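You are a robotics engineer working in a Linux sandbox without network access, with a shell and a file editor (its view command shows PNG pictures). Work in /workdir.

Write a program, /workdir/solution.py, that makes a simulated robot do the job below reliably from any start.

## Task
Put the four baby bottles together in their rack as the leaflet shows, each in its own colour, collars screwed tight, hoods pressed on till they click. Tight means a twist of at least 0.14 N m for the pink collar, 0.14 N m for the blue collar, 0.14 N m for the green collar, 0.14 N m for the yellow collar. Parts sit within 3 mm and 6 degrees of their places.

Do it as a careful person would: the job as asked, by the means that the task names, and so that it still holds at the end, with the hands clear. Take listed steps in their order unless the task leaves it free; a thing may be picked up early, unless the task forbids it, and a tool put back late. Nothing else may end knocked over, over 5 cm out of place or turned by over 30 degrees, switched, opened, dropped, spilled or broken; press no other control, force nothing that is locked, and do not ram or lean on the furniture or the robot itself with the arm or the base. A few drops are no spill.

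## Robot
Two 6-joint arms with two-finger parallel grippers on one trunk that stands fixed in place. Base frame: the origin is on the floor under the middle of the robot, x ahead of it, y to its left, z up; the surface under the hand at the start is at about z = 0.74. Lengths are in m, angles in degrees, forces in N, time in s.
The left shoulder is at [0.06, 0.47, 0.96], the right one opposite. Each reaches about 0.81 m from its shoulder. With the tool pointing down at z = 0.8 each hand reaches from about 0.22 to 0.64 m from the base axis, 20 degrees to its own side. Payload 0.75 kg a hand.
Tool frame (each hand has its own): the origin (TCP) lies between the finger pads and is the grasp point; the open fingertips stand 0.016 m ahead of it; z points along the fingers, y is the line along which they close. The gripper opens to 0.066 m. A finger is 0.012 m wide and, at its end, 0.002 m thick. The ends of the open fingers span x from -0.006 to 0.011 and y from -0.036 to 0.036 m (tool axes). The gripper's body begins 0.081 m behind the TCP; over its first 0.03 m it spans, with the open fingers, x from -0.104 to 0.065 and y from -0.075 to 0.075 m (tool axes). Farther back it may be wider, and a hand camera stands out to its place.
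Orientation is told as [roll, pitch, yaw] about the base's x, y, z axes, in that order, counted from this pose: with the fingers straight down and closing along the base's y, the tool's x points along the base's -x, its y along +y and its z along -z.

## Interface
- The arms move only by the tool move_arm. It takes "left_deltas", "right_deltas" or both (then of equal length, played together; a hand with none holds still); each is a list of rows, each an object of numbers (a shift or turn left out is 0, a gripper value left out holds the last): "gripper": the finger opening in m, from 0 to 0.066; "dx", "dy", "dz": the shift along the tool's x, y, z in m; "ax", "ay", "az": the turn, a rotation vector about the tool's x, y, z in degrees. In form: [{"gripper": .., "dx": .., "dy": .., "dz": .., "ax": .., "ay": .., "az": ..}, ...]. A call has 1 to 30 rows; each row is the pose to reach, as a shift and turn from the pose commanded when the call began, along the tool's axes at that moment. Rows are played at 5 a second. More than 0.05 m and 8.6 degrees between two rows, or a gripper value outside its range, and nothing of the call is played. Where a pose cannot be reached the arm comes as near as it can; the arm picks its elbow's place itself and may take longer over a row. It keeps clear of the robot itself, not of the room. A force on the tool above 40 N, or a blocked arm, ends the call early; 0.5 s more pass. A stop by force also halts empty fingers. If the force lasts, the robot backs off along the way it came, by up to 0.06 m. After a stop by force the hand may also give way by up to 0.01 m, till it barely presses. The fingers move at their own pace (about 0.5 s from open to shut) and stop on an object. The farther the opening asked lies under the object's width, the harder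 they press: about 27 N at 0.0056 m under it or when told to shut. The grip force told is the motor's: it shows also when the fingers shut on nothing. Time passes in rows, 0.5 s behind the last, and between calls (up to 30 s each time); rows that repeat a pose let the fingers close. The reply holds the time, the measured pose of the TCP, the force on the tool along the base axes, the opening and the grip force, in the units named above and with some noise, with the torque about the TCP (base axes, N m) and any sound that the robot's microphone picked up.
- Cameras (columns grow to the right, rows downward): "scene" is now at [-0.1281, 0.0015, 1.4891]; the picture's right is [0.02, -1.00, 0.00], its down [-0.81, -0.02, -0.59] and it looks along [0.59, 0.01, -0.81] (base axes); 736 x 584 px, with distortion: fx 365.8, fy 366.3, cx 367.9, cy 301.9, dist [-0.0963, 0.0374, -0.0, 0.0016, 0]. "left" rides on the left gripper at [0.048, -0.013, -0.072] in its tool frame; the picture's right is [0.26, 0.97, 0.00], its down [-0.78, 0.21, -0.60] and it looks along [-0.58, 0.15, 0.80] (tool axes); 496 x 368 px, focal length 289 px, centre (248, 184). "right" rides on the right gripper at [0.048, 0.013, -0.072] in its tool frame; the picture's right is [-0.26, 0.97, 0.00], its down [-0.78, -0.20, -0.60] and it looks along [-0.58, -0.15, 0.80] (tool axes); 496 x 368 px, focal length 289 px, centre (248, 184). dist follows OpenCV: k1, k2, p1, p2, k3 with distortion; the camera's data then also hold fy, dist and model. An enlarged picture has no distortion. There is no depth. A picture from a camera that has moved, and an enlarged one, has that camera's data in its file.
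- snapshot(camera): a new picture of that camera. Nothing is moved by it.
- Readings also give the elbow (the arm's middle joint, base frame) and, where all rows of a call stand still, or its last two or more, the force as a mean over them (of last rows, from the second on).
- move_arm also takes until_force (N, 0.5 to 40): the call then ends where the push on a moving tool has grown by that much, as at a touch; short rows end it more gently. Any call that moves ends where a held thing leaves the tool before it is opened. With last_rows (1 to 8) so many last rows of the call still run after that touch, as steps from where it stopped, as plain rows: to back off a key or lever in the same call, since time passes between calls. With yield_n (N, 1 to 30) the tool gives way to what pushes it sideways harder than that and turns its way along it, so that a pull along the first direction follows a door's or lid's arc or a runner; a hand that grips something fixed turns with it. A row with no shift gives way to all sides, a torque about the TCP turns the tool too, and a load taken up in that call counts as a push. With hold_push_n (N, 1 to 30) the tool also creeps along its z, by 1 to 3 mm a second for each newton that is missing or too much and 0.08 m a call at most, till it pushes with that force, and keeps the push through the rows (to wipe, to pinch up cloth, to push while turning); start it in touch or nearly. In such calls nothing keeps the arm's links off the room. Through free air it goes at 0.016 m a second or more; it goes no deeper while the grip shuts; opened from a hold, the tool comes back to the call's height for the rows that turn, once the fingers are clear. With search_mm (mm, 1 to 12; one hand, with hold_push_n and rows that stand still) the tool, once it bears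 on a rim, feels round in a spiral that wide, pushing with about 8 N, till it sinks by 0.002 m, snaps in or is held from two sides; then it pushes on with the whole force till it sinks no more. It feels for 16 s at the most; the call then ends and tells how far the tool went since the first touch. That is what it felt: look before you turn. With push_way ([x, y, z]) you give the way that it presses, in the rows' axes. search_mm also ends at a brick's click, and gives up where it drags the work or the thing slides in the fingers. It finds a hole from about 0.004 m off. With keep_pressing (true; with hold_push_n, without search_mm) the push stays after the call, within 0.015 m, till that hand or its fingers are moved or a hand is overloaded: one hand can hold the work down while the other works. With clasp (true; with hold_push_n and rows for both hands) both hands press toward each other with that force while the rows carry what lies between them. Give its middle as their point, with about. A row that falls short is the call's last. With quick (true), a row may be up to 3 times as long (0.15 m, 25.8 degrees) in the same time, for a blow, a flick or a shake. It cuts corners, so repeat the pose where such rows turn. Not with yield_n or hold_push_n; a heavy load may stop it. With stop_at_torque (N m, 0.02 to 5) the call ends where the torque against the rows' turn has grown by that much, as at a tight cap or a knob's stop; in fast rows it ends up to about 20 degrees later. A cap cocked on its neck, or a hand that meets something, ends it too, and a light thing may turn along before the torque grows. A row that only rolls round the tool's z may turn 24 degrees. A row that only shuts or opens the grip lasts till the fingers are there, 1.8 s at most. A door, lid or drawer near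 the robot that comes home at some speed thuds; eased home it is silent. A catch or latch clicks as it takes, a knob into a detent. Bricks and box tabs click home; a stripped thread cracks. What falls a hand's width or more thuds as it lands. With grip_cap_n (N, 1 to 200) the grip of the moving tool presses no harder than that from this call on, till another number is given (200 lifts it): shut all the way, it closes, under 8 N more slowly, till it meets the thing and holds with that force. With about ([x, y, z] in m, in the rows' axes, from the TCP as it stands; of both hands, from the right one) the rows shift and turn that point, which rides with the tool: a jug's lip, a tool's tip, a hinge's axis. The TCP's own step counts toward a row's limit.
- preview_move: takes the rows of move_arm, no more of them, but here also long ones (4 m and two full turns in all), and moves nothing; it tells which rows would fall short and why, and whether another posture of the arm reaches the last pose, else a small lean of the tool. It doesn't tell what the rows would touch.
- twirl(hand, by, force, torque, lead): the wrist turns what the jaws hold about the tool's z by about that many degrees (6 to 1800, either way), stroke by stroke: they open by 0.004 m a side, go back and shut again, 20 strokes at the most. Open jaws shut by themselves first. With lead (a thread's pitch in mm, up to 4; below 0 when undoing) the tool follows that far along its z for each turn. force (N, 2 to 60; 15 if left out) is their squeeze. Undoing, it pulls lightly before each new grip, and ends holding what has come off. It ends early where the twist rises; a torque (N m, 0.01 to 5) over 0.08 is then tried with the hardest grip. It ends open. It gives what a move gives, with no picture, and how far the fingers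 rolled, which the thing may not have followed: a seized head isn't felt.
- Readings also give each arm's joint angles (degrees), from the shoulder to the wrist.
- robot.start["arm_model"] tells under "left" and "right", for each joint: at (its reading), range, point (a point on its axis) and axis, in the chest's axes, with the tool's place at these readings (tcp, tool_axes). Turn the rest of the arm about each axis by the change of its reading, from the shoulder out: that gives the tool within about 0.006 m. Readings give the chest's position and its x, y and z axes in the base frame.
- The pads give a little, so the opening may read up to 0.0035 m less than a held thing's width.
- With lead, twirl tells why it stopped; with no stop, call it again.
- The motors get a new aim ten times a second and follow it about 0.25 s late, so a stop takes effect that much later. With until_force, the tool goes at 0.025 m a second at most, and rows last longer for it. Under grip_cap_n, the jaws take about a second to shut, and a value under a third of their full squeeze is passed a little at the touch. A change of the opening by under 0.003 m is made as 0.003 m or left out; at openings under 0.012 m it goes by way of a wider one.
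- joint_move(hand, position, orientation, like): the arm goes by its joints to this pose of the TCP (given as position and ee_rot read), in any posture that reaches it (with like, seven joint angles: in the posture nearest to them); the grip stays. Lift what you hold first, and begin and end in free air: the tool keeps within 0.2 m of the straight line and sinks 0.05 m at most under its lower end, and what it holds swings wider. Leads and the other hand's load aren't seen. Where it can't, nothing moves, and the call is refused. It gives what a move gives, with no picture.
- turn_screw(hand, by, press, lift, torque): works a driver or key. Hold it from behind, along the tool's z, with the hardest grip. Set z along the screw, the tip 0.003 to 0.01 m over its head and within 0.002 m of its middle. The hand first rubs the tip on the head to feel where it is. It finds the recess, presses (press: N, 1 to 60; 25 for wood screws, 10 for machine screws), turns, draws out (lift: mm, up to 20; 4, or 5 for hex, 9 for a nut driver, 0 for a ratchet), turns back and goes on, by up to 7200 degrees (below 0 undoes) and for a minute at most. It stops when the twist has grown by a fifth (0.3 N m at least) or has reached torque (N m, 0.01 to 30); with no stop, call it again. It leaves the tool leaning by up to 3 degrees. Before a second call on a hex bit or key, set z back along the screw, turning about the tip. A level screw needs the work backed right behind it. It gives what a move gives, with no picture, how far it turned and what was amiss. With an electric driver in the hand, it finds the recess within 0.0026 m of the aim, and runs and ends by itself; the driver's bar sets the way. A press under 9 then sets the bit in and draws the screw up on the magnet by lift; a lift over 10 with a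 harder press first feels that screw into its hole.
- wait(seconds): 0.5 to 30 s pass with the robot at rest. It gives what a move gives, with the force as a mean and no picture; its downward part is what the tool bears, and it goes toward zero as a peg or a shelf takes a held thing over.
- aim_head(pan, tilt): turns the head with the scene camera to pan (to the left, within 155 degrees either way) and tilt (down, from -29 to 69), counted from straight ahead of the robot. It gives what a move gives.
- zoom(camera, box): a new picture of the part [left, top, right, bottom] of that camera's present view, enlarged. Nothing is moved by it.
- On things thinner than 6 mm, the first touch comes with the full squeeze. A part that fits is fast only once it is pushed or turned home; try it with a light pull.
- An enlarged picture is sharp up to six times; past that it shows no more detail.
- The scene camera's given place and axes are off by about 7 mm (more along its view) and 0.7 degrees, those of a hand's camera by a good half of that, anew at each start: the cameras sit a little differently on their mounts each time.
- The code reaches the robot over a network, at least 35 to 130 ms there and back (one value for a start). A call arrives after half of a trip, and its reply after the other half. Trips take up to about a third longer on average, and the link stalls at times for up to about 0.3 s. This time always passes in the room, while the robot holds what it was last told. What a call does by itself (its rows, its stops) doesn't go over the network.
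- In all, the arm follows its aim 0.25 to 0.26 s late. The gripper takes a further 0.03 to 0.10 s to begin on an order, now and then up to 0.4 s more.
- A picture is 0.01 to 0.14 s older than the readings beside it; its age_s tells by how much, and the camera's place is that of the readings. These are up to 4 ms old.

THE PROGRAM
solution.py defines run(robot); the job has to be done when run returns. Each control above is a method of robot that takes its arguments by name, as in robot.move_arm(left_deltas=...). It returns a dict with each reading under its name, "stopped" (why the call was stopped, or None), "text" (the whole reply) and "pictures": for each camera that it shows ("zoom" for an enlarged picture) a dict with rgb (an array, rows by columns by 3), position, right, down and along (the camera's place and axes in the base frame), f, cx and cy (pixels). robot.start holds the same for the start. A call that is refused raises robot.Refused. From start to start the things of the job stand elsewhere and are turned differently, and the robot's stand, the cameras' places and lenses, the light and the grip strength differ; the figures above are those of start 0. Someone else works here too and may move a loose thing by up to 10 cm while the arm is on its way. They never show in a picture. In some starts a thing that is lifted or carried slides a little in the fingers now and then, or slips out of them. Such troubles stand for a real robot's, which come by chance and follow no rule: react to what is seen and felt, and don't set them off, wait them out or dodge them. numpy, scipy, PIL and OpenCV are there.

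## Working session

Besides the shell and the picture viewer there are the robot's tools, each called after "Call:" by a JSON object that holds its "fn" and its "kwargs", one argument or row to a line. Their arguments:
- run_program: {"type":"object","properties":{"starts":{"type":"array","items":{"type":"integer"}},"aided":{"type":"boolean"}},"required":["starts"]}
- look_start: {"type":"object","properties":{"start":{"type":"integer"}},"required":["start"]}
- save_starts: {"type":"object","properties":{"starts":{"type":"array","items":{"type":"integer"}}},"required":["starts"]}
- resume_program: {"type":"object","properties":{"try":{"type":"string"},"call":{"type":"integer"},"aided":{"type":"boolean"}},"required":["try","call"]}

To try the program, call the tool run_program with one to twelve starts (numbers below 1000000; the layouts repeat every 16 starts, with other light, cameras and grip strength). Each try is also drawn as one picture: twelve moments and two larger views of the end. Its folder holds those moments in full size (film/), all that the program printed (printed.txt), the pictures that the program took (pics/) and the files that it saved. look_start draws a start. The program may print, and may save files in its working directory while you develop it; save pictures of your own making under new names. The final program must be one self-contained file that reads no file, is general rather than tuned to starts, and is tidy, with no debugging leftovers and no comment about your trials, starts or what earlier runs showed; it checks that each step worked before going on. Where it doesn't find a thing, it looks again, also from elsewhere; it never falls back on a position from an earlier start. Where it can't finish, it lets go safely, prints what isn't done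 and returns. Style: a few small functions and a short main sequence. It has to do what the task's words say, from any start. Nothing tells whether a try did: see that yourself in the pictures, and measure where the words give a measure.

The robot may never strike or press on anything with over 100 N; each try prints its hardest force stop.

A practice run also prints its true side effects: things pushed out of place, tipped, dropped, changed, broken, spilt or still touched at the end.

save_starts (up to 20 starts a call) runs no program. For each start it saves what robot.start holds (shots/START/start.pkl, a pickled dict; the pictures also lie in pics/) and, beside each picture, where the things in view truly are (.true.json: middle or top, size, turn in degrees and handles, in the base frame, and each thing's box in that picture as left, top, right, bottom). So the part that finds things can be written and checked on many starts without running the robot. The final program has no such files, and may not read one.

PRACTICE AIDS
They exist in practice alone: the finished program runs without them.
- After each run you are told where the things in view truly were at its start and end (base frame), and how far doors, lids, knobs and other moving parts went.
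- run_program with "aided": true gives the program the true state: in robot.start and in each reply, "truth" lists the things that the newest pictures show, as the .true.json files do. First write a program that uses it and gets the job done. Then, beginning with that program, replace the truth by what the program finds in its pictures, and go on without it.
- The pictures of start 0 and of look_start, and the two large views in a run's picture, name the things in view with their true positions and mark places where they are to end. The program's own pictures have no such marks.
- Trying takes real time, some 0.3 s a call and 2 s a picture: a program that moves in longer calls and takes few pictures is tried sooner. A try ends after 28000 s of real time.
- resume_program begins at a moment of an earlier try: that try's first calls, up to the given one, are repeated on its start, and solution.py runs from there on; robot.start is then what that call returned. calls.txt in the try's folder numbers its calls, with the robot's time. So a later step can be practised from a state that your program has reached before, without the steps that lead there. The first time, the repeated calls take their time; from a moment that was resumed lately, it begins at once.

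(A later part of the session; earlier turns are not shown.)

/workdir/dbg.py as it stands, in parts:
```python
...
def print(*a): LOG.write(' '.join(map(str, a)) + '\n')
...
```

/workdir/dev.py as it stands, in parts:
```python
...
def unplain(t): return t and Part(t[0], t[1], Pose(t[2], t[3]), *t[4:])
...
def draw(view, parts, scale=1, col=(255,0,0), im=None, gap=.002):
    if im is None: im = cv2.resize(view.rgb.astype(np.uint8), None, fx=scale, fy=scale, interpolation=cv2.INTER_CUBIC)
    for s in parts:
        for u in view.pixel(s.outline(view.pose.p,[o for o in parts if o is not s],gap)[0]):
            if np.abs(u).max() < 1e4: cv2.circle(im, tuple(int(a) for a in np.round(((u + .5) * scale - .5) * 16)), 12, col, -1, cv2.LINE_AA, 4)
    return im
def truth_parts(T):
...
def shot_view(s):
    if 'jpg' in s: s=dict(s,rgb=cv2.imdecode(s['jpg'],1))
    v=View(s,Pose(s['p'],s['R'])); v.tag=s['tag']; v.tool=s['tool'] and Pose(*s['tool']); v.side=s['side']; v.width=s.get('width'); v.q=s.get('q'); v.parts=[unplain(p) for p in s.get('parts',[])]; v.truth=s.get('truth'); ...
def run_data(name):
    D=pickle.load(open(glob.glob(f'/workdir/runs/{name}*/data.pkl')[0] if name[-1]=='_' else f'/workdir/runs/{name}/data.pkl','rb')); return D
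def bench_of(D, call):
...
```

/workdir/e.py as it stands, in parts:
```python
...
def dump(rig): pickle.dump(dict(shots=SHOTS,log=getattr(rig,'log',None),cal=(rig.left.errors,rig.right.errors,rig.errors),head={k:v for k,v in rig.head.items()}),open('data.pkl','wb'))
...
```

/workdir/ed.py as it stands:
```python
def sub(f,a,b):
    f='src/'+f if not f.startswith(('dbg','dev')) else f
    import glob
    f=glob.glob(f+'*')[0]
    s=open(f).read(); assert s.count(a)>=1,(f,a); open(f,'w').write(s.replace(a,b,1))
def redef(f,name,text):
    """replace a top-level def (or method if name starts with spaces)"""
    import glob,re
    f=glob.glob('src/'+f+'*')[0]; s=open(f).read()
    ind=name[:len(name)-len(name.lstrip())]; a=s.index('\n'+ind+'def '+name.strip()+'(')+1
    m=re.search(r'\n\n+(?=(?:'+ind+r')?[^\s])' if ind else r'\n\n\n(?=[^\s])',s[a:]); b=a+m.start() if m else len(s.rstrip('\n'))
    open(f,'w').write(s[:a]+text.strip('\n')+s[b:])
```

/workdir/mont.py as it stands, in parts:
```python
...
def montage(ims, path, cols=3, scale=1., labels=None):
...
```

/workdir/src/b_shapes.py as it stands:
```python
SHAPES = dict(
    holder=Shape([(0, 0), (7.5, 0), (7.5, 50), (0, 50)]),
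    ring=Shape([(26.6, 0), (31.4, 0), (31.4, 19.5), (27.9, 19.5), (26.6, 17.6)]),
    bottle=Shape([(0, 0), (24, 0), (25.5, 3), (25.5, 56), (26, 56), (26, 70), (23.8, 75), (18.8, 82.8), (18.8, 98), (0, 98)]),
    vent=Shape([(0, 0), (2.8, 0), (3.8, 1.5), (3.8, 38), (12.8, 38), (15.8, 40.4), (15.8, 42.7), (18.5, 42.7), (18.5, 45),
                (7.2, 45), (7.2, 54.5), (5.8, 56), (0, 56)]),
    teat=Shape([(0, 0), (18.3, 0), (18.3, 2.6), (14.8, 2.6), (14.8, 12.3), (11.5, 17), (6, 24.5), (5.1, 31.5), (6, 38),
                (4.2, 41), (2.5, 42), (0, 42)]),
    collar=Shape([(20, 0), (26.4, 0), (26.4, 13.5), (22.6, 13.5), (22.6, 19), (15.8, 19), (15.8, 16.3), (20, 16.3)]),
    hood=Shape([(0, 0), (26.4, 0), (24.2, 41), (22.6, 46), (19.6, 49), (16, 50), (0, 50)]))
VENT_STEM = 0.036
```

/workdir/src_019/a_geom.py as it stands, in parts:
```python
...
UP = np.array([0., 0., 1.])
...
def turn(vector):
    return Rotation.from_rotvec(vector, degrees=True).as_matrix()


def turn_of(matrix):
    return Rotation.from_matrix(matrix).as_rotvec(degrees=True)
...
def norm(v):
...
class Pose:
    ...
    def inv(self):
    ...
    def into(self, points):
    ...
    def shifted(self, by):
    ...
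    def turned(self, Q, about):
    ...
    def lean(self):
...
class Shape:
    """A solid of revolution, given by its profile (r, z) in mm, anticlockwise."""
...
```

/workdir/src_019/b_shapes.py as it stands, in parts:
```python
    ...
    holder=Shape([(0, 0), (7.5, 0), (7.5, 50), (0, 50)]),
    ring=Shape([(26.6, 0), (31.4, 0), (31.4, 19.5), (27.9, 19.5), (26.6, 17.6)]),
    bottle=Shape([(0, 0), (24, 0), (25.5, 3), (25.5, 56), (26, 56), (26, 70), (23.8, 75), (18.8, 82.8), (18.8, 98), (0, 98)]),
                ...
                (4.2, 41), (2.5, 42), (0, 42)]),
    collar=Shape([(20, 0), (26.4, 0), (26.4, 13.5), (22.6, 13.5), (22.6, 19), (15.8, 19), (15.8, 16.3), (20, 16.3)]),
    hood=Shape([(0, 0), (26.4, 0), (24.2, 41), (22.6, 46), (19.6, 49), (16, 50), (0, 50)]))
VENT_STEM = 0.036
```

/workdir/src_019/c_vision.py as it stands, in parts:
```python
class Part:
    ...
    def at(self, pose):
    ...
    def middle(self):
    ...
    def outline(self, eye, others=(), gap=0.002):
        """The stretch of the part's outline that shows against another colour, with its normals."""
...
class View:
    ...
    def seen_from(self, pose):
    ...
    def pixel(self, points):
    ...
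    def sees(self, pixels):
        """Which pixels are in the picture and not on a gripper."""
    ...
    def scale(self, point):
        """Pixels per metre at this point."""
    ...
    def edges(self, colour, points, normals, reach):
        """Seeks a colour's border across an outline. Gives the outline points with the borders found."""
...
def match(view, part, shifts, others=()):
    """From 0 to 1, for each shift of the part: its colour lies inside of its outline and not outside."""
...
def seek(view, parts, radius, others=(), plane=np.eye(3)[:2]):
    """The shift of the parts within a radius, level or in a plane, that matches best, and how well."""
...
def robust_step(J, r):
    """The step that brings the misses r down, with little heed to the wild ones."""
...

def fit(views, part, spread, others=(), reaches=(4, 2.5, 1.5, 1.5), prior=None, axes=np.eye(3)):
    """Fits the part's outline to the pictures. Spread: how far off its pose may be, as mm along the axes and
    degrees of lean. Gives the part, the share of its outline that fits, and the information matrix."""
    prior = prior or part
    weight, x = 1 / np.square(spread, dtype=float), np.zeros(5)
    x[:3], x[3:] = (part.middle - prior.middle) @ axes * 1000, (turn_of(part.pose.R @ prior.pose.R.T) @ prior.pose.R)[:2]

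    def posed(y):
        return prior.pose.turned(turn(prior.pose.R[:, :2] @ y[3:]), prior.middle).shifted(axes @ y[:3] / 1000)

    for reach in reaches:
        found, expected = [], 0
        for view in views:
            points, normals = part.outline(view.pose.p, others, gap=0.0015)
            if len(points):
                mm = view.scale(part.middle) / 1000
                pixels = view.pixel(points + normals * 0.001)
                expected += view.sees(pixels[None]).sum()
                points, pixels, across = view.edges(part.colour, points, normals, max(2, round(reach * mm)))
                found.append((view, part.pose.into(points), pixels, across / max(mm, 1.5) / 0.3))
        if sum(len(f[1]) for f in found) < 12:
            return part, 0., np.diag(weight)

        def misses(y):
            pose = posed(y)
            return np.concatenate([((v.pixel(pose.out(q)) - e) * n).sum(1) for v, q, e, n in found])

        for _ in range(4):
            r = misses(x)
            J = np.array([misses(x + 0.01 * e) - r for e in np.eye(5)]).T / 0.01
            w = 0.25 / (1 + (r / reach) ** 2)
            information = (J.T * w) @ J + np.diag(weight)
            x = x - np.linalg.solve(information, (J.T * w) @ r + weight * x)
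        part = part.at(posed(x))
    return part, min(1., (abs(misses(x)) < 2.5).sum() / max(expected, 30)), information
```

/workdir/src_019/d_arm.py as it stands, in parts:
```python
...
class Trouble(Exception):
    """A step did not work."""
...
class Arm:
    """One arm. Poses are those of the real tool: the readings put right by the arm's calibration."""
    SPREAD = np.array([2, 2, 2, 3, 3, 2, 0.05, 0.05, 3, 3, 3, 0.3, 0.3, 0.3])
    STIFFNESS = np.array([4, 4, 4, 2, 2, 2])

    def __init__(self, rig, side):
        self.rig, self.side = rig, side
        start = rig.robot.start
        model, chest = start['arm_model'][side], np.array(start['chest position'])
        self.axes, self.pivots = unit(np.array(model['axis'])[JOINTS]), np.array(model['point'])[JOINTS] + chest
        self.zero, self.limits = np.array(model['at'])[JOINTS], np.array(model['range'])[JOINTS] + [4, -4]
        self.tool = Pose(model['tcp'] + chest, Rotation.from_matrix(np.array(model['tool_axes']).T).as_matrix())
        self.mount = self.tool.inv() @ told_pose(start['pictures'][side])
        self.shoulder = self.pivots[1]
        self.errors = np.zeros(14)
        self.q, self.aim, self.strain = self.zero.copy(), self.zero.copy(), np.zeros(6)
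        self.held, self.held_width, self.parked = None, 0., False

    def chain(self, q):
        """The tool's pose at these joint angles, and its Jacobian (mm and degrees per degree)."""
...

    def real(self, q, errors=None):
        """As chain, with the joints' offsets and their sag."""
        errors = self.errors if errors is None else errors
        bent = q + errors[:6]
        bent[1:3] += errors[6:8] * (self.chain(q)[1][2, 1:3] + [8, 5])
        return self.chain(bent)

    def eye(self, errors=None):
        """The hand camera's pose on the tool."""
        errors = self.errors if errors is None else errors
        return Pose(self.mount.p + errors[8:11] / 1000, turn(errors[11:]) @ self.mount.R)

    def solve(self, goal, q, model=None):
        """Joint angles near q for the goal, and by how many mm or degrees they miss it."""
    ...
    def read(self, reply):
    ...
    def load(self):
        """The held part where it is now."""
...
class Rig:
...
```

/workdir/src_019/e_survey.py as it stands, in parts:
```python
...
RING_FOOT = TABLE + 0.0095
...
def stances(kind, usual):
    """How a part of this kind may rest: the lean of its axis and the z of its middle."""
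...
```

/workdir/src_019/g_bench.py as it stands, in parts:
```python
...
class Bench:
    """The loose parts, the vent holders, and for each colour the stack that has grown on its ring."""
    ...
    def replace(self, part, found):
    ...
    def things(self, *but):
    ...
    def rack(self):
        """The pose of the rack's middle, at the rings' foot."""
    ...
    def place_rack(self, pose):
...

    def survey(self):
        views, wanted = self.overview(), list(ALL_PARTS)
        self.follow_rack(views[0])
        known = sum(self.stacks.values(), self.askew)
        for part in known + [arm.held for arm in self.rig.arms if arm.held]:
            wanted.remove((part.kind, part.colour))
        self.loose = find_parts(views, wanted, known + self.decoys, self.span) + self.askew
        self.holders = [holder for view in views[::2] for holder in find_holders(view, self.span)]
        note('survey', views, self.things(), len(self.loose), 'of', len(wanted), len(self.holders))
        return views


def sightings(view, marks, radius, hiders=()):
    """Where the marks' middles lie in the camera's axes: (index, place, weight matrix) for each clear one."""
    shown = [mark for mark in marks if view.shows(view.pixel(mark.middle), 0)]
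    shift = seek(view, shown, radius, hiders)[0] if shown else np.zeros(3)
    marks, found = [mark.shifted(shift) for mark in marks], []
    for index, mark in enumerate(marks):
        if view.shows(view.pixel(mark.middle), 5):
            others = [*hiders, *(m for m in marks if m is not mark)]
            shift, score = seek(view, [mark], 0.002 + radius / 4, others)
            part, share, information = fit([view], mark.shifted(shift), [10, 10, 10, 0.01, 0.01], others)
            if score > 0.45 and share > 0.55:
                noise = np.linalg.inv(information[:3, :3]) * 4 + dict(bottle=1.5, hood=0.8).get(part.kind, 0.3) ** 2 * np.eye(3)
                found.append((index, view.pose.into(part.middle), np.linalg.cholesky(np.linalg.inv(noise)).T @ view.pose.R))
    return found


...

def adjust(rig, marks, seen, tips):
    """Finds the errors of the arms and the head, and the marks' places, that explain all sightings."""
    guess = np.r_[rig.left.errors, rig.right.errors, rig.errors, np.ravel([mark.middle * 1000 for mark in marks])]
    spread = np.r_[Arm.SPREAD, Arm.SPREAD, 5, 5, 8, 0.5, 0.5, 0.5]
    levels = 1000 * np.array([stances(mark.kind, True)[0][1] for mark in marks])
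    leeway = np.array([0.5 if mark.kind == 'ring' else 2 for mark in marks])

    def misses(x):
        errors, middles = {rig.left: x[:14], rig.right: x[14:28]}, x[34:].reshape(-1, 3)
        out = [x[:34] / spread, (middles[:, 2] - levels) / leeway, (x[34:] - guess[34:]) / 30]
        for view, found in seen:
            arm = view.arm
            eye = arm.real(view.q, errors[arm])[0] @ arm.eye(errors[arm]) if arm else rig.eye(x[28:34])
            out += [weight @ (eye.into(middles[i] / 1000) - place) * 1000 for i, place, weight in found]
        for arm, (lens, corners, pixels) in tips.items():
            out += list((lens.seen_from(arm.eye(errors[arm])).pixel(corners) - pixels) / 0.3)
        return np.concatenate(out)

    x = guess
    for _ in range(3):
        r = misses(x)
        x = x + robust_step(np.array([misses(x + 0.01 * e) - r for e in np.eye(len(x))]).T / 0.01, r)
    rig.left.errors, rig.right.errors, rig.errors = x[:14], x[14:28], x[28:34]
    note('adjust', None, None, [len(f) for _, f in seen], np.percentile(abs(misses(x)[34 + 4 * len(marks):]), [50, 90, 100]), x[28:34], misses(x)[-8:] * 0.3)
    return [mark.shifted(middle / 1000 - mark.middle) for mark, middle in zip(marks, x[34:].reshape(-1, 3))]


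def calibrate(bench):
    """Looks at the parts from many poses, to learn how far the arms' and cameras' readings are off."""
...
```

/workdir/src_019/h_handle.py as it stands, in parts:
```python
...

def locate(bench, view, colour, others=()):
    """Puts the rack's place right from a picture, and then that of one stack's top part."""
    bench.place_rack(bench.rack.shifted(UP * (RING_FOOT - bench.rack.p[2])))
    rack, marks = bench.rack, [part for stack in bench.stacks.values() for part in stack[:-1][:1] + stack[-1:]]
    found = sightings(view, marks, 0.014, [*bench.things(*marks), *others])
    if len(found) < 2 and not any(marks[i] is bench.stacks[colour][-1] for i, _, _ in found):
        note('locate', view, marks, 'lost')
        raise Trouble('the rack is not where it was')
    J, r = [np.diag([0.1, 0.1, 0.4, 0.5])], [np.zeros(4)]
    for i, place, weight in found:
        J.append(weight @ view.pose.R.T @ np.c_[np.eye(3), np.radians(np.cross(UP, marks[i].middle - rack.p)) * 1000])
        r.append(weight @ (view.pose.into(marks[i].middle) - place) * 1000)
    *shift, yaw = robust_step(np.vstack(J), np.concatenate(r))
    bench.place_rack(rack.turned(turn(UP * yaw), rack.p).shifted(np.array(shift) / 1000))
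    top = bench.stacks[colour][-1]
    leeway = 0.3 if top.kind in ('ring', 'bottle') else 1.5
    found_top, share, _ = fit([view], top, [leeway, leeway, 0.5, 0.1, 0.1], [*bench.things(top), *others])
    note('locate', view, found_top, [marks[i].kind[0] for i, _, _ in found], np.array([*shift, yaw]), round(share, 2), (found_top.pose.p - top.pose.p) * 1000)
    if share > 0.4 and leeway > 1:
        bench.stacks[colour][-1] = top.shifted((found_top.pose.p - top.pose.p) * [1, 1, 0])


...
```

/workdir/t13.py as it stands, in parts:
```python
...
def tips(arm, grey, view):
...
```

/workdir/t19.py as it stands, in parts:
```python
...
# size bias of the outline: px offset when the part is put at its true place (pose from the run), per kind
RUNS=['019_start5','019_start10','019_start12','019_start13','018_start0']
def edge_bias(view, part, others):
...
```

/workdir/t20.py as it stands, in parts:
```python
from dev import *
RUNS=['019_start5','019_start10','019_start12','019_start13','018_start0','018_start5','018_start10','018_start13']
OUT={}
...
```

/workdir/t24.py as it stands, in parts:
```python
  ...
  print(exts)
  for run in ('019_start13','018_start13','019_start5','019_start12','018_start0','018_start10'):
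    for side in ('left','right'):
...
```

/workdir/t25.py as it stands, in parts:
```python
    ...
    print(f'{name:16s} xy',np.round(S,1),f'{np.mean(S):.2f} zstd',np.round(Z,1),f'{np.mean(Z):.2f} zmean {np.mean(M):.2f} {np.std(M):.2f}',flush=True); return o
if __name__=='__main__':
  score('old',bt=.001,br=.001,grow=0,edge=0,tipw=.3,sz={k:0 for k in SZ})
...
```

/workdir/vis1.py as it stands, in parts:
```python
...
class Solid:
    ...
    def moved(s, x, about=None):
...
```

```bash
cd /workdir
python3 - <<'E'
from ed import *
sub('a_geom','''    ring=Shape([(26.6, 0), (31.4, 0), (31.4, 19.5), (27.9, 19.5), (26.6, 17.6)]),''','''    ring=Shape([(26.6, 0), (31.2, 0), (31.2, 19.5), (27.9, 19.5), (26.6, 17.6)]),''') if 'ring=Shape' in open('src/a_geom.py').read() else None
f='b_shapes' if 'ring=Shape' in open('src/b_shapes.py').read() else 'a_geom'
if f=='b_shapes': sub(f,'(31.4, 0), (31.4, 19.5)','(31.2, 0), (31.2, 19.5)')
sub(f,'(26.4, 0), (26.4, 13.5), (22.6, 13.5), (22.6, 19)','(26, 0), (26, 13.5), (22.3, 13.5), (22.3, 19)')
sub(f,'(26.4, 0), (24.2, 41), (22.6, 46), (19.6, 49), (16, 50)','(26, 0), (23.8, 41), (22.2, 45.8), (19.3, 48.8), (16, 50)')
redef('c_vision','fit','''
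def fit(views, part, spread, others=(), reaches=(4, 2.5, 1.5, 1.5), prior=None, axes=np.eye(3)):
    """Fits the part's outline, which may show a little wide or narrow, to the pictures. Spread: how far off its
    pose may be, as mm along the axes and degrees of lean. Gives the part, the share of its outline that fits,
    and the covariance of its place."""
    prior = prior or part
    weight, x = 1 / np.square([*spread, 0.4 if part.kind in ('bottle', 'hood') else 0.2]), np.zeros(6)
    x[:3], x[3:5] = (part.middle - prior.middle) @ axes * 1000, (turn_of(part.pose.R @ prior.pose.R.T) @ prior.pose.R)[:2]

    def posed(y):
        return prior.pose.turned(turn(prior.pose.R[:, :2] @ y[3:5]), prior.middle).shifted(axes @ y[:3] / 1000)

    for reach in reaches:
        found, expected = [], 0
        for view in views:
            points, normals = part.outline(view.pose.p, others, gap=0.0015)
            if len(points):
                mm = view.scale(part.middle) / 1000
                expected += view.sees(view.pixel(points + normals * 0.001)[None]).sum()
                points, pixels, across = view.edges(part.colour, points, normals, max(2, round(reach * mm)))
                found.append((view, mm, part.pose.into(points), pixels, across))
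        if sum(len(f[2]) for f in found) < 12:
            return part, 0., np.diag(1 / weight[:3])

        def misses(y):
            pose = posed(y)
            return np.concatenate([(((view.pixel(pose.out(points)) - pixels) * across).sum(1) + y[5] * mm) / max(mm, 1.5) / 0.3
                                   for view, mm, points, pixels, across in found])

        for _ in range(4):
            r = misses(x)
            J = np.array([misses(x + 0.01 * e) - r for e in np.eye(6)]).T / 0.01
            w = 0.25 / (1 + (r / reach) ** 2)
            information = (J.T * w) @ J + np.diag(weight)
            x = x - np.linalg.solve(information, (J.T * w) @ r + weight * x)
        part = part.at(posed(x))
    return part, min(1., (abs(misses(x)) < 2.5).sum() / max(expected, 30)), np.linalg.inv(information)[:3, :3]
''')
sub('d_arm','''    SPREAD = np.array([2, 2, 2, 3, 3, 2, 0.05, 0.05, 3, 3, 3, 0.3, 0.3, 0.3])
''','''    SPREAD = np.r_[2, 2, 2, 3, 3, 2, [3] * 3, [0.3] * 3, [4] * 3, 0.4, 0.4]  # of the errors: joints, camera, shoulder
''')
sub('d_arm','self.errors = np.zeros(14)','self.errors = np.zeros(17)')
redef('d_arm','    real','''
    def real(self, q, errors=None):
        """As chain, with the errors of the joints and of the shoulder's place."""
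        errors = self.errors if errors is None else errors
        pose, J = self.chain(q + errors[:6])
        return pose.turned(turn([*errors[15:], 0]), self.shoulder).shifted(errors[12:15] / 1000), J
''')
sub('d_arm','Pose(self.mount.p + errors[8:11] / 1000, turn(errors[11:]) @ self.mount.R)','Pose(self.mount.p + errors[6:9] / 1000, turn(errors[9:12]) @ self.mount.R)')
sub('g_bench','''            part, share, information = fit([view], mark.shifted(shift), [10, 10, 10, 0.01, 0.01], others)
            if score > 0.45 and share > 0.55:
                noise = np.linalg.inv(information[:3, :3]) * 4 + dict(bottle=1.5, hood=0.8).get(part.kind, 0.3) ** 2 * np.eye(3)
''','''            part, share, noise = fit([view], mark.shifted(shift), [10, 10, 10, 0.01, 0.01], others)
            if score > 0.45 and share > 0.55:
                noise = 4 * noise + dict(bottle=1.5, hood=0.8).get(part.kind, 0.3) ** 2 * np.eye(3)
''')
redef('g_bench','adjust','''
def adjust(rig, marks, seen, tips):
    """Finds the errors of the arms and the head, and the marks' places, that explain all sightings."""
    guess = np.r_[rig.left.errors, rig.right.errors, rig.errors, np.ravel([mark.middle * 1000 for mark in marks])]
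    spread = np.r_[Arm.SPREAD, Arm.SPREAD, 5, 5, 12, 0.5, 0.5, 0.5]
    levels = 1000 * np.array([stances(mark.kind, True)[0][1] for mark in marks])
    leeway = np.array([0.5 if mark.kind == 'ring' else 2 for mark in marks])

    def misses(x):
        errors, middles = {rig.left: x[:17], rig.right: x[17:34]}, x[40:].reshape(-1, 3)
        out = [x[:40] / spread, (middles[:, 2] - levels) / leeway, (x[40:] - guess[40:]) / 30]
        for view, found in seen:
            arm = view.arm
            eye = arm.real(view.q, errors[arm])[0] @ arm.eye(errors[arm]) if arm else rig.eye(x[34:40])
            out += [weight @ (eye.into(middles[i] / 1000) - place) * 1000 for i, place, weight in found]
        for arm, (lens, corners, pixels) in tips.items():
            out += list((lens.seen_from(arm.eye(errors[arm])).pixel(corners) - pixels) / 0.7)
        return np.concatenate(out)

    x = guess
    for _ in range(3):
        r = misses(x)
        x = x + robust_step(np.array([misses(x + 0.01 * e) - r for e in np.eye(len(x))]).T / 0.01, r)
    rig.left.errors, rig.right.errors, rig.errors = x[:17], x[17:34], x[34:40]
    note('adjust', None, None, [len(f) for _, f in seen], np.percentile(abs(misses(x)[40 + 4 * len(marks):]), [50, 90, 100]), x[34:40], misses(x)[-8:] * 0.7)
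    return [mark.shifted(middle / 1000 - mark.middle) for mark, middle in zip(marks, x[40:].reshape(-1, 3))]
''')
E
cat > t26.py <<'E'
"""replay calibrate() from stored pictures with the present source; test on later shots"""
from dev import *
import dev, re
from multiprocessing import Pool
def note(*a): pass
dev.note=note
def replay(run):
    D=run_data(run); S=D['shots']
    class R: start=D['start']
    rig=Rig(R); rig.head=D['head']; b=Bench(rig)
    cal=[s for s in S if s['tag']=='cal']; things=[unplain(p) for p in S[0]['parts']]
    b.stacks={p.colour:[p] for p in things if p.kind=='ring'}; b.loose=[p for p in things if p.kind not in('ring','holder')]; b.edge=.3
    def survey():
        V=[shot_view(s) for s in S[:3]]
        for v in V: v.arm=None
        return V
    b.survey=survey; b.go=lambda *a: None; it=iter(cal)
    for arm in rig.arms:
        def look(arm=arm):
            v=shot_view(next(it)); v.arm=arm; v.pose=arm.real(v.q)[0]@arm.eye(); return v
        arm.look=look
    calibrate(b); return D,rig
def redo(s,rig):
    v=shot_view(s); arm=getattr(rig,v.side); new=arm.real(v.q)[0]@arm.eye(); M=new@v.pose.inv(); v.pose=new; v.parts=[p.at(M@p.pose) for p in v.parts]; return v
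def one(run):
    D,rig=replay(run); E=[];T=[];K=[]
    for s in D['shots']:
        if s['tag'] in('last','seat','examine') and len(s['parts'])==1 and s['side'] and s['q'] is not None:
            v=redo(s,rig); p=v.parts[0]; t=[t for t in s['truth'] if p.kind in t['name'] and norm(np.array(t['centre'])-p.middle)<.02 and t['tilt']<3]
            if t and p.pose.lean<5:
                p=p.at(Pose(p.pose.p)); others=[o for o in truth_parts(s['truth']) if o.kind!='ring' and norm(o.middle-p.middle)>.02 and norm((o.middle-p.middle)[:2])<.03]
                sh=p.middle-t[0]['centre']; others=[o.shifted(sh) for o in others]
                p=p.shifted(UP*(t[0]['centre'][2]-p.middle[2])); p=p.shifted(seek(v,[p],.004,others)[0])
                f,share,_=fit([v],p,[5,5,2,.1,.1],others)
                if share>.5: E.append((f.middle-t[0]['centre'])*1000); T.append(t[0]['centre']); K.append(p.kind+s['tag'][0])
    E,T=np.array(E),np.array(T); A=np.zeros((2*len(T),3)); A[::2,0]=A[1::2,1]=1; A[::2,2]=-T[:,1]; A[1::2,2]=T[:,0]
    E[:,:2]-=(A@np.linalg.lstsq(A,E[:,:2].ravel(),rcond=None)[0]).reshape(-1,2)
    return run,E,K,[a.errors for a in rig.arms],rig.errors
if __name__=='__main__':
    RUNS=sys.argv[1:] or ['019_start5','019_start10','019_start12','019_start13','018_start0','018_start5','018_start10','018_start13']
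    O=Pool(4).map(one,RUNS); pickle.dump({o[0]:o[3:] for o in O},open('errs.pkl','wb'))
    for run,E,K,*_ in O: print(run,len(E),'xy',np.sqrt((E[:,:2]**2).sum(1).mean()).round(2),'z',E[:,2].mean().round(2),E[:,2].std().round(2))
    E=np.vstack([o[1] for o in O]); K=np.array(sum((o[2] for o in O),[]))
    for k in sorted(set(K)): print(k,(K==k).sum(),E[K==k].mean(0),E[K==k].std(0))
E
nproc; time OMP_NUM_THREADS=1 python3 t26.py
```

```text
2
019_start5 15 xy 4.27 z 0.31 1.92
019_start10 29 xy 1.03 z -0.07 0.96
019_start12 45 xy 1.87 z -0.19 0.96
019_start13 41 xy 0.88 z -0.0 0.82
018_start0 28 xy 1.13 z -0.47 1.03
018_start5 9 xy 5.07 z 0.82 1.74
018_start10 28 xy 2.98 z 0.26 1.73
018_start13 23 xy 1.78 z -0.41 1.32
bottlee 34 [ 0.23 -0.72  0.25] [1.41 0.63 1.04]
bottlel 19 [ 0.81 -0.78 -0.28] [0.58 0.7  0.62]
bottles 12 [-4.2   4.26  2.24] [3.45 3.58 3.05]
collare 10 [ 0.31 -0.14  0.2 ] [0.67 1.12 0.51]
collarl 4 [0.37 0.16 1.04] [0.68 0.15 0.36]
collars 8 [-0.39 -0.75 -0.22] [0.72 0.86 0.53]
hoode 6 [-0.64  0.07  0.51] [0.58 0.74 0.75]
hoodl 2 [-1.36 -0.03  0.67] [0.27 0.46 0.09]
hoods 5 [-1.01  1.02  0.26] [1.08 0.38 0.53]
teate 27 [ 0.03 -0.23  0.28] [0.85 0.56 0.64]
teatl 12 [ 0.24 -0.    0.52] [0.6  0.51 0.58]
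teats 17 [ 0.33 -0.1  -0.31] [0.94 0.73 0.58]
vente 26 [ 0.6   0.03 -0.86] [0.67 0.68 0.6 ]
ventl 12 [ 0.47  0.17 -0.58] [0.88 0.63 0.77]
vents 24 [ 0.28 -0.23 -1.37] [0.8  0.85 0.3 ]
real	1m17.255s
user	2m26.659s
sys	0m4.122s
```

```bash
cd /workdir && sed -i "s/others=\[o for o in truth_parts(s\['truth'\]) if o.kind!='ring' and /others=[Part(o.kind,p.colour if o.kind=='ring' and p.kind=='bottle' else o.colour,o.pose) for o in truth_parts(s['truth']) if /" t26.py && OMP_NUM_THREADS=1 python3 t26.py | head -11; grep -n "locate\| down\|Trouble" runs/019_start10/log.txt | head -20 | cut -c1-200;  grep -n "locate\| down\|Trouble" runs/019_start12/log.txt | head -20 | cut -c1-200
```

```text
019_start5 17 xy 1.47 z -0.54 0.95
019_start10 31 xy 1.02 z -0.11 0.94
019_start12 46 xy 1.31 z -0.35 0.86
019_start13 46 xy 0.92 z -0.17 0.96
018_start0 32 xy 1.14 z -0.72 1.19
018_start5 9 xy 1.37 z -0.13 1.13
018_start10 30 xy 1.23 z -0.13 0.88
018_start13 25 xy 0.84 z -0.69 0.92
bottlee 34 [-0.06 -0.45  0.25] [1.21 0.64 1.04]
bottlel 19 [ 0.66 -0.61 -0.28] [0.49 0.63 0.62]
bottles 30 [-0.17  0.43 -1.38] [1.04 0.84 0.91]
29:102s c58 #22 locate pink ring ['r', 'r', 'r', 'r'] [1.4 2.3 -0.0 0.1] 0.88 [-0.148 -0.049 -0.286] 
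42:140s c90 #31 locate blue ring ['r', 'r'] [0.333 0.192 -0.067 -0.049] 0.79 [0.005 -0.012 -0.070] 
44:148s c98 #32 down blue bottle [-0.376 0.421 -0.685] [2.4 -1.9 9.1]  | T d=[6.1 -0.5 -0.8] tilt 0
48:Trouble: the yellow bottle is not where it was.
57:178s c123 #42 locate yellow ring ['r', 'b', 'r', 'r', 'r'] [0.9 -1.5 -2.8 -0.2] 0.83 [0.142 -0.031 0.152] 
59:188s c131 #43 down yellow bottle [6.2 -7.8 23.3] [-7.2 6.8 24.2]  | T d=[6.5 -0.0 0.5] tilt 1
62:Trouble: the yellow bottle does not go down.
71:225s c154 #51 locate yellow ring ['r', 'b', 'r', 'r', 'r'] [-0.5 0.8 -1.9 0.0] 0.79 [0.162 -0.076 0.228] 
73:235s c162 #52 down yellow bottle [1.6 -1.9 4.6] [2.5 -2.6 15.6]  | T d=[6.4 -0.6 1.7] tilt 2
84:265s c185 #58 locate pink ring ['r', 'r'] [2.4 -4.2 -5.4 -0.1] 0.73 [0.085 0.010 -0.378] 
86:276s c193 #59 down pink bottle [7.2 -11.5 25.2] [-0.8 0.1 32.2]  | T d=[7.6 -2.9 -1.3] tilt 2
89:Trouble: the pink bottle does not go down.
93:294s c202 #64 locate pink ring ['r', 'b', 'r'] [-0.1 -0.8 -6.4 0.2] 0.76 [0.042 0.075 -0.492] 
95:305s c210 #65 down pink bottle [6.0 -10.2 27.7] [0.3 -0.2 30.5]  | T d=[7.5 -3.0 1.2] tilt 0
98:Trouble: the pink bottle does not go down.
107:348s c234 #73 locate  lost 
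108:Trouble: the rack is not where it was.
111:Trouble: the green bottle cannot be brought to its place.
120:397s c261 #84 locate  lost 
121:Trouble: the rack is not where it was.
29:103s c58 #22 locate green ring ['r', 'r', 'r'] [0.295 0.329 0.711 0.625] 0.93 [-0.102 -0.056 -0.569] 
42:147s c92 #31 locate green ring ['r', 'r'] [1.9 1.9 -0.5 1.2] 0.96 [-0.101 -0.092 -0.046] 
44:156s c100 #32 down green bottle [-0.3 -0.3 2.3] [-5.9 6.6 3.6]  | T d=[0.7 1.8 1.8] tilt 1
53:176s c118 #38 locate yellow ring ['r', 'b', 'r'] [0.6 -6.3 -8.4 -0.5] 0.59 [0.016 0.014 -0.299] 
55:187s c126 #39 down yellow bottle [5.7 -9.5 26.6] [-0.2 0.5 29.4]  | T d=[4.8 -2.6 -2.9] tilt 3
58:Trouble: the yellow bottle does not go down.
62:207s c135 #44 locate yellow ring ['r', 'b', 'r'] [-0.2 0.9 -6.7 0.2] 0.6 [0.087 0.120 -0.446] 
64:217s c143 #45 down yellow bottle [7.0 -11.6 19.5] [13.1 -21.0 23.9]  | T d=[13.1 -19.6 -8.3] tilt 39
67:Trouble: the yellow bottle does not go down.
75:Trouble: the pink bottle slipped out.
84:293s c188 #58 locate pink ring ['r', 'b', 'r', 'r'] [-0.9 2.8 -2.0 -0.5] 0.89 [0.137 -0.136 0.371] 
86:303s c196 #59 down pink bottle [0.6 -0.3 3.3] [-0.2 1.1 11.4]  | T d=[1.6 1.5 1.3] tilt 1
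95:322s c213 #65 locate blue ring ['b', 'r', 'r'] [-0.4 3.5 -2.2 -0.3] 0.56 [0.022 -0.056 0.134] 
97:333s c221 #66 down blue bottle [1.9 -2.9 2.4] [6.6 -7.9 10.5]  | T d=[3.0 0.9 0.2] tilt 0
113:384s c261 #77 locate yellow ring ['b', 'b', 'r'] [-0.3 -4.1 -0.4 -0.0] 0.74 [-0.005 -0.019 0.051] 
115:394s c268 #78 down yellow bottle [0.9 0.6 1.4] [-0.8 -0.4 6.3]  | T d=[0.733 0.200 1.069] tilt 0
126:425s c293 #87 locate yellow bottle ['r', 'b', 'r', 'b'] [-1.3 -0.5 -0.9 0.1] 0.77 [0.316 -0.207 0.138]  | T d=[-0.862 -1.097 -0.760] tilt 0
128:434s c301 #88 down vent [1.0 -0.0 -1.6] [3.7 2.7 9.7]  | T d=[0.7 1.0 -3.2] tilt 0
137:456s c319 #94 locate blue bottle ['r', 'b', 'r', 'b', 'v'] [1.4 2.3 -1.6 0.2] 0.86 [0.267 -0.055 0.258]  | T d=[0.7 1.9 -1.3] tilt 0
139:466s c327 #95 down vent [0.8 0.0 2.3] [-0.4 2.5 8.1]  | T d=[1.040 0.836 0.038] tilt 0
```

```bash
cd /workdir && python3 - <<'E'
from ed import *
sub('h_handle','J, r = [np.diag([0.1, 0.1, 0.4, 0.5])], [np.zeros(4)]','J, r = [np.diag([0.25, 0.25, 1.2, 0.5])], [np.zeros(4)]')
s=open('t26.py').read()
s=s.replace("    E[:,:2]-=(A@np.linalg.lstsq(A,E[:,:2].ravel(),rcond=None)[0]).reshape(-1,2)\n    return run,E,K,[a.errors for a in rig.arms],rig.errors","    g=np.linalg.lstsq(A,E[:,:2].ravel(),rcond=None)[0]; E[:,:2]-=(A@g).reshape(-1,2)\n    return run,E,K,[a.errors for a in rig.arms],rig.errors,g")
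open('t26.py','w').write(s)
E
OMP_NUM_THREADS=1 python3 t26.py >/dev/null; cat > t27.py <<'E'
"""locate on stored views with new calibration; error of target vs truth (in calibrated frame)"""
from t26 import *
ERR=pickle.load(open('errs.pkl','rb'))
def one(run):
    D=run_data(run); S=D['shots']; e,he,g=ERR[run]; out=[]; rng=np.random.default_rng(0)
    def cal(p): return p+np.array([g[0]-g[2]*p[1],g[1]+g[2]*p[0],0])/1000
    for line in open(f'runs/{run}/log.txt'):
        m=re.match(r'\d+s c(\d+) #(\d+) locate (.*)',line)
        if not m or 'lost' in line: continue
        i=int(m[2]); c=max(k for k in D['states'] if k<int(m[1])); st=D['states'][c]
        b=bench_of(D,c); b.rig.left.errors,b.rig.right.errors=e; v=redo(S[i],b.rig)
        held=redo(S[i-1],b.rig).parts if S[i-1]['tag']=='hold' else []
        R=[p for p in truth_parts(S[i]['truth']) if p.kind=='ring']
        if not R: continue
        col=min(b.stacks,key=lambda k:norm((b.stacks[k][0].middle-v.parts[0].middle)[:2]))
        t=min(R,key=lambda r:norm((cal(r.middle)-v.parts[0].middle)[:2])); tgt=cal(t.middle)
        if norm((tgt-b.stacks[col][0].middle)[:2])>.02: continue
        b.place_rack(b.rack.shifted((tgt-b.stacks[col][0].middle)*[1,1,0]+np.r_[rng.normal(0,.002,2),0]))
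        if held: b.loose=[p for p in b.loose if str(p)!=str(held[0])]
        try: locate(b,v,col,held)
        except Trouble: out.append((run,i,'lost',None)); continue
        d=(b.stacks[col][0].middle-tgt)*1000; out.append((run,i,(held[0].kind if held else '-'),d))
    return out
if __name__=='__main__':
    O=sum(Pool(2).map(one,list(ERR)),[])
    for k in sorted({o[2] for o in O}):
        E=np.array([o[3] for o in O if o[2]==k])
        if k=='lost': print([o[:2] for o in O if o[2]==k]); continue
        print(k,len(E),'rms xy',np.sqrt((E[:,:2]**2).sum(1).mean()).round(2),'z',E[:,2].mean().round(1),E[:,2].std().round(1),[(o[0],o[1],o[3].round(1).tolist()) for o in O if o[2]==k and norm(o[3][:2])>2.5])
E
OMP_NUM_THREADS=1 python3 t27.py
```

```text
- 38 rms xy 0.96 z -0.5 0.5 []
bottle 33 rms xy 2.11 z -0.5 0.6 [('019_start5', 57, [-0.3, 5.4, -0.3]), ('019_start12', 31, [-0.9, 4.2, -1.5]), ('019_start12', 38, [-1.7, 3.4, -1.0]), ('019_start12', 44, [-1.4, 2.4, -1.1]), ('019_start12', 65, [-2.5, 5.6, -1.1])]
collar 33 rms xy 1.91 z -0.4 0.4 [('018_start10', 190, [5.0, 3.1, -0.3]), ('018_start10', 202, [1.1, 2.8, 0.9]), ('018_start10', 214, [3.2, 4.2, -0.1]), ('018_start10', 245, [0.7, 3.5, -0.3])]
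hood 16 rms xy 1.16 z -0.6 0.5 []
teat 22 rms xy 1.14 z -0.4 0.5 []
vent 27 rms xy 1.46 z -0.2 0.5 [('019_start10', 97, [-2.4, -1.6, -0.1]), ('019_start12', 87, [-2.3, -1.7, -0.5]), ('019_start12', 119, [-0.8, 2.9, -2.0]), ('018_start13', 95, [1.6, 2.6, -0.5])]
```

```bash
cd /workdir && cat > t28.py <<'E'
from t27 import *
ims=[]
for run,i in (('019_start5',57),('019_start12',31),('019_start12',38),('019_start12',65),('018_start10',190),('018_start10',214)):
    D=run_data(run); S=D['shots']; e,he,g=ERR[run]
    line=[l for l in open(f'runs/{run}/log.txt') if f'#{i} locate' in l][0]; m=re.match(r'\d+s c(\d+)',line); c=max(k for k in D['states'] if k<int(m[1]))
    def cal(p): return p+np.array([g[0]-g[2]*p[1],g[1]+g[2]*p[0],0])/1000
    b=bench_of(D,c); b.rig.left.errors,b.rig.right.errors=e; v=redo(S[i],b.rig); held=redo(S[i-1],b.rig).parts
    R=[p for p in truth_parts(S[i]['truth']) if p.kind=='ring']
    for col in b.stacks:
        t=min(R,key=lambda r:norm((cal(r.middle)-b.stacks[col][0].middle)[:2])); d=cal(t.middle)-b.stacks[col][0].middle; b.stacks[col]=[p.shifted(d) for p in b.stacks[col]]
    b.loose=[p for p in b.loose if str(p)!=str(held[0])]
    marks=[part for stack in b.stacks.values() for part in stack[:-1][:1] + stack[-1:]]
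    F=sightings(v,marks,.014,[*b.things(*marks),*held])
    print(run,i,'eye',v.pose.p.round(3),'target',v.parts[0])
    for k,pl,W in F: print('   ',marks[k],((v.pose.out(pl)-marks[k].middle)*1000).round(1),np.sqrt(np.diag(v.pose.R@np.linalg.inv(W.T@W)@v.pose.R.T)).round(1))
    ims.append(draw(v,sum(b.stacks.values(),[])+held,1.3,gap=.004))
montage(ims,'v/a.png',3)
E
python3 t28.py
```

```text
019_start5 57 eye [0.33 0.25 0.98] target blue ring
    green bottle [ 0.9 -3.6 -4.1] [2.6 5.3 4.1]
    yellow ring [-0.1  2.8  0. ] [ 3.3 14.1 11.2]
    yellow bottle [ 0.2  0.5 -1.5] [2.9 7.5 4.3]
    blue ring [ 2.3  1.7 -3.6] [5.2 9.6 7.2]
019_start12 31 eye [0.33 0.19 0.97] target green ring
    green ring [-0.4  2.6 -3.3] [0.5 1.  1.4]
    pink ring [ 3.6  4.5 -1.2] [10.8 10.7 12.5]
    yellow ring [-1.5  3.8 -2.5] [0.6 2.5 2.4]
019_start12 38 eye [0.34 0.19 1.01] target yellow ring
    green ring [-0.8  0.5 -1.8] [ 2.1  8.6 14.8]
    green bottle [  3.6 -17.  -22.6] [2.7 7.  8.1]
    yellow ring [-0.8 -0.8 -6. ] [0.7 3.  3.1]
019_start12 65 eye [0.3  0.23 0.99] target blue ring
    green bottle [-1.7  1.6 -3.1] [2.8 4.7 4.2]
    blue ring [ 2.5 -0.8 -6.2] [5.2 5.9 5.1]
    yellow ring [-1.1  2.7 -4.7] [1.3 4.3 3.4]
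018_start10 190 eye [ 0.4  -0.14  0.99] target teat
    green ring [4.3 3.6 5.6] [1.  1.  3.8]
    yellow ring [0.5 0.2 0.6] [0.7 2.  2.9]
018_start10 214 eye [ 0.32 -0.15  0.99] target teat
    blue ring [ 0.4 -3.5  5.1] [ 0.8  9.6 13.4]
    pink ring [1.9 2.9 9.5] [0.7 1.2 3.8]
```

View /workdir/v/a.png

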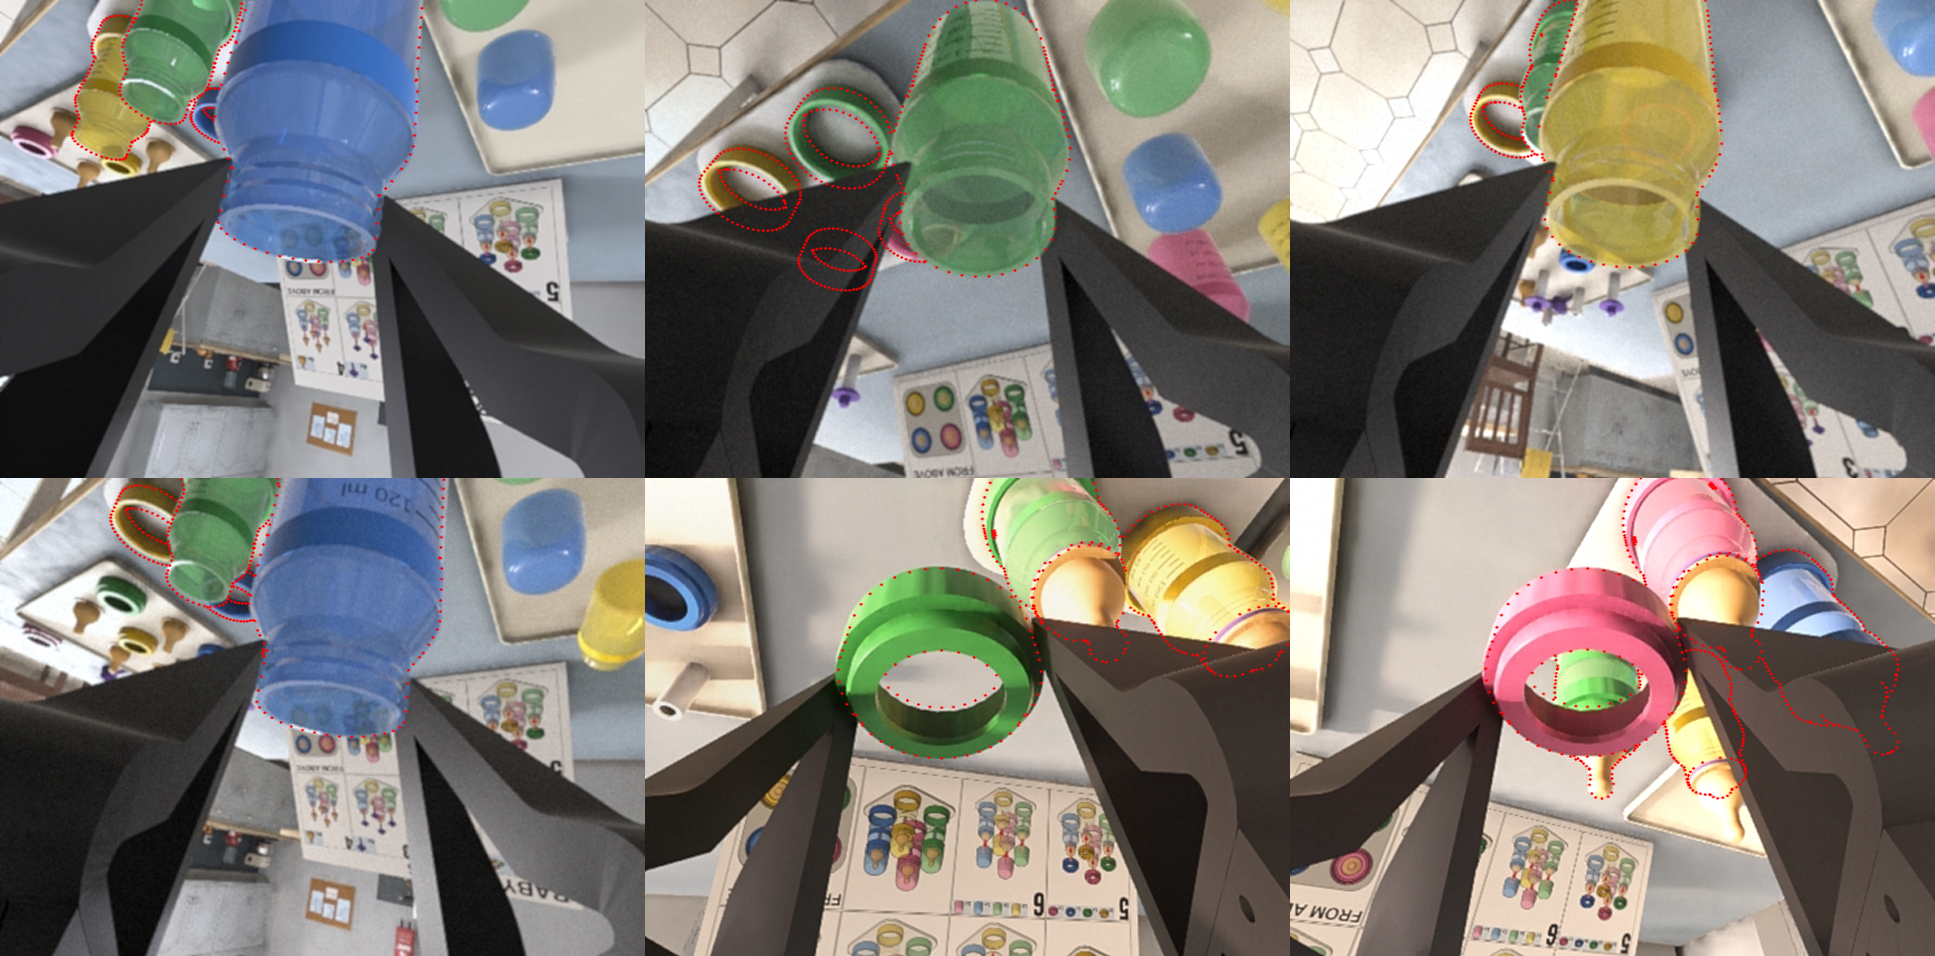

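```bash
cd /workdir && python3 - <<'E'
from ed import *
redef('h_handle','locate','''
def locate(bench, view, colour, others=()):
    """Puts the rack's place right from a picture, and then that of one stack's top part. Gives how well that fits."""
    if not bench.refine_rack(view, others):
        raise Trouble('the rack is not where it was')
    top = bench.stacks[colour][-1]
    found, share, _ = fit([view], top, [1.5, 1.5, 0.5, 0.1, 0.1], [*bench.things(top), *others])
    note('locate', view, found, round(share, 2), (found.pose.p - top.pose.p) * 1000)
    if share > 0.5 and top.kind not in ('ring', 'bottle'):
        bench.stacks[colour][-1] = top.shifted((found.pose.p - top.pose.p) * [1, 1, 0])
    return share
''')
sub('g_bench','''    def survey(self):''','''    def refine_rack(self, view, others=()):
        """Puts the rack's place right from a picture: by little, unless it has clearly moved. False if it does not show."""
        self.place_rack(self.rack.shifted(UP * (RING_FOOT - self.rack.p[2])))
        rack, marks = self.rack, [part for stack in self.stacks.values() for part in stack[:-1][:1] + stack[-1:]]
        found, J, r = sightings(view, marks, 0.014, [*self.things(*marks), *others]), [], []
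        for i, place, weight in found:
            J.append(weight @ view.pose.R.T @ np.c_[np.eye(3), np.radians(np.cross(UP, marks[i].middle - rack.p)) * 1000])
            r.append(weight @ (view.pose.into(marks[i].middle) - place) * 1000)
        for spread in ([8, 8, 0.6, 4], [1.3, 1.3, 0.6, 0.8]):
            step = robust_step(np.vstack([np.diag(1 / np.array(spread)), *J]), np.concatenate([np.zeros(4), *r]))
            if norm(step) > 7:
                break
        self.place_rack(rack.turned(turn(UP * step[3]), rack.p).shifted(step[:3] / 1000))
        note('refine', None, None, ''.join(marks[i].kind[0] for i, _, _ in found), step)
        return len(found) > 1

    def survey(self):''')
E
cat > t29.py <<'E'
from t27 import *
def one(run):
    D=run_data(run); S=D['shots']; e,he,g=ERR[run]; out=[]; rng=np.random.default_rng(0)
    def cal(p): return p+np.array([g[0]-g[2]*p[1],g[1]+g[2]*p[0],0])/1000
    for line in open(f'runs/{run}/log.txt'):
        m=re.match(r'\d+s c(\d+) #(\d+) (survey|seat) (.*)',line)
        if not m or int(m[1])<=min(D['states']): continue
        i=int(m[2])-2*(m[3]=='survey'); later=[k for k in D['states'] if k>=int(m[1])]
        if not later: continue
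        b=bench_of(D,min(later)); b.rig.left.errors,b.rig.right.errors=e; b.rig.errors=he
        if m[3]=='survey': v=shot_view(S[i]); v.pose=b.rig.eye()
        else: v=redo(S[i],b.rig)
        R=[p for p in truth_parts(S[i]['truth']) if p.kind=='ring']
        if not R: continue
        tgt=np.mean([cal(r.pose.p) for r in R],0)
        if norm((tgt-b.rack.p)[:2])>.02: continue
        b.place_rack(b.rack.shifted((tgt-b.rack.p)*[1,1,0]+np.r_[rng.normal(0,.002,2),0]))
        ok=b.refine_rack(v); out.append((run,i,m[3] if ok else 'lost',(b.rack.p-tgt)*1000))
    return out
if __name__=='__main__':
    O=sum(Pool(2).map(one,list(ERR)),[])
    for k in sorted({o[2] for o in O}):
        E=np.array([o[3] for o in O if o[2]==k])
        if k=='lost': print([o[:2] for o in O if o[2]==k]); continue
        print(k,len(E),'rms xy',np.sqrt((E[:,:2]**2).sum(1).mean()).round(2),'z',E[:,2].mean().round(1),E[:,2].std().round(1),[(o[0],o[1],o[3].round(1).tolist()) for o in O if o[2]==k and norm(o[3][:2])>2.2])
E
sed -i 's/rng.normal(0,.002,2)/rng.normal(0,.001,2)/' t27.py
OMP_NUM_THREADS=1 python3 t29.py; OMP_NUM_THREADS=1 python3 t27.py
```

```text
[('019_start12', 248), ('019_start13', 91), ('019_start13', 122), ('018_start0', 91), ('018_start0', 123), ('018_start10', 144), ('018_start10', 278)]
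seat 99 rms xy 1.27 z -0.3 0.3 [('019_start12', 33, [-1.8, 2.5, -0.7]), ('019_start12', 60, [-2.1, 1.7, -0.4]), ('019_start12', 121, [-1.3, 2.1, -1.4]), ('019_start12', 217, [-1.5, 2.1, -1.0]), ('019_start12', 225, [-1.2, 2.0, -0.9]), ('018_start13', 141, [-2.4, -0.4, -0.1])]
survey 112 rms xy 0.63 z -0.1 0.2 []
- 38 rms xy 0.92 z -0.4 0.4 []
bottle 32 rms xy 2.11 z -0.5 0.5 [('019_start5', 57, [-0.0, 4.3, -0.5]), ('019_start12', 31, [-0.8, 4.0, -1.5]), ('019_start12', 38, [-1.7, 2.9, -0.9]), ('019_start12', 44, [-1.4, 2.5, -0.8]), ('019_start12', 65, [-2.8, 6.9, -0.4])]
collar 31 rms xy 1.41 z -0.3 0.3 [('018_start10', 190, [4.4, 2.4, -0.1]), ('018_start10', 214, [2.2, 2.2, 0.0])]
hood 16 rms xy 1.32 z -0.4 0.3 [('019_start12', 246, [-1.4, 2.5, -0.5])]
[('019_start12', 184), ('018_start0', 165), ('018_start5', 45)]
teat 22 rms xy 1.04 z -0.3 0.4 []
vent 27 rms xy 1.33 z -0.1 0.4 [('019_start10', 97, [-2.5, -1.7, -0.0]), ('019_start12', 87, [-2.2, -1.6, -0.4]), ('019_start12', 119, [-0.9, 2.9, -1.6])]
```

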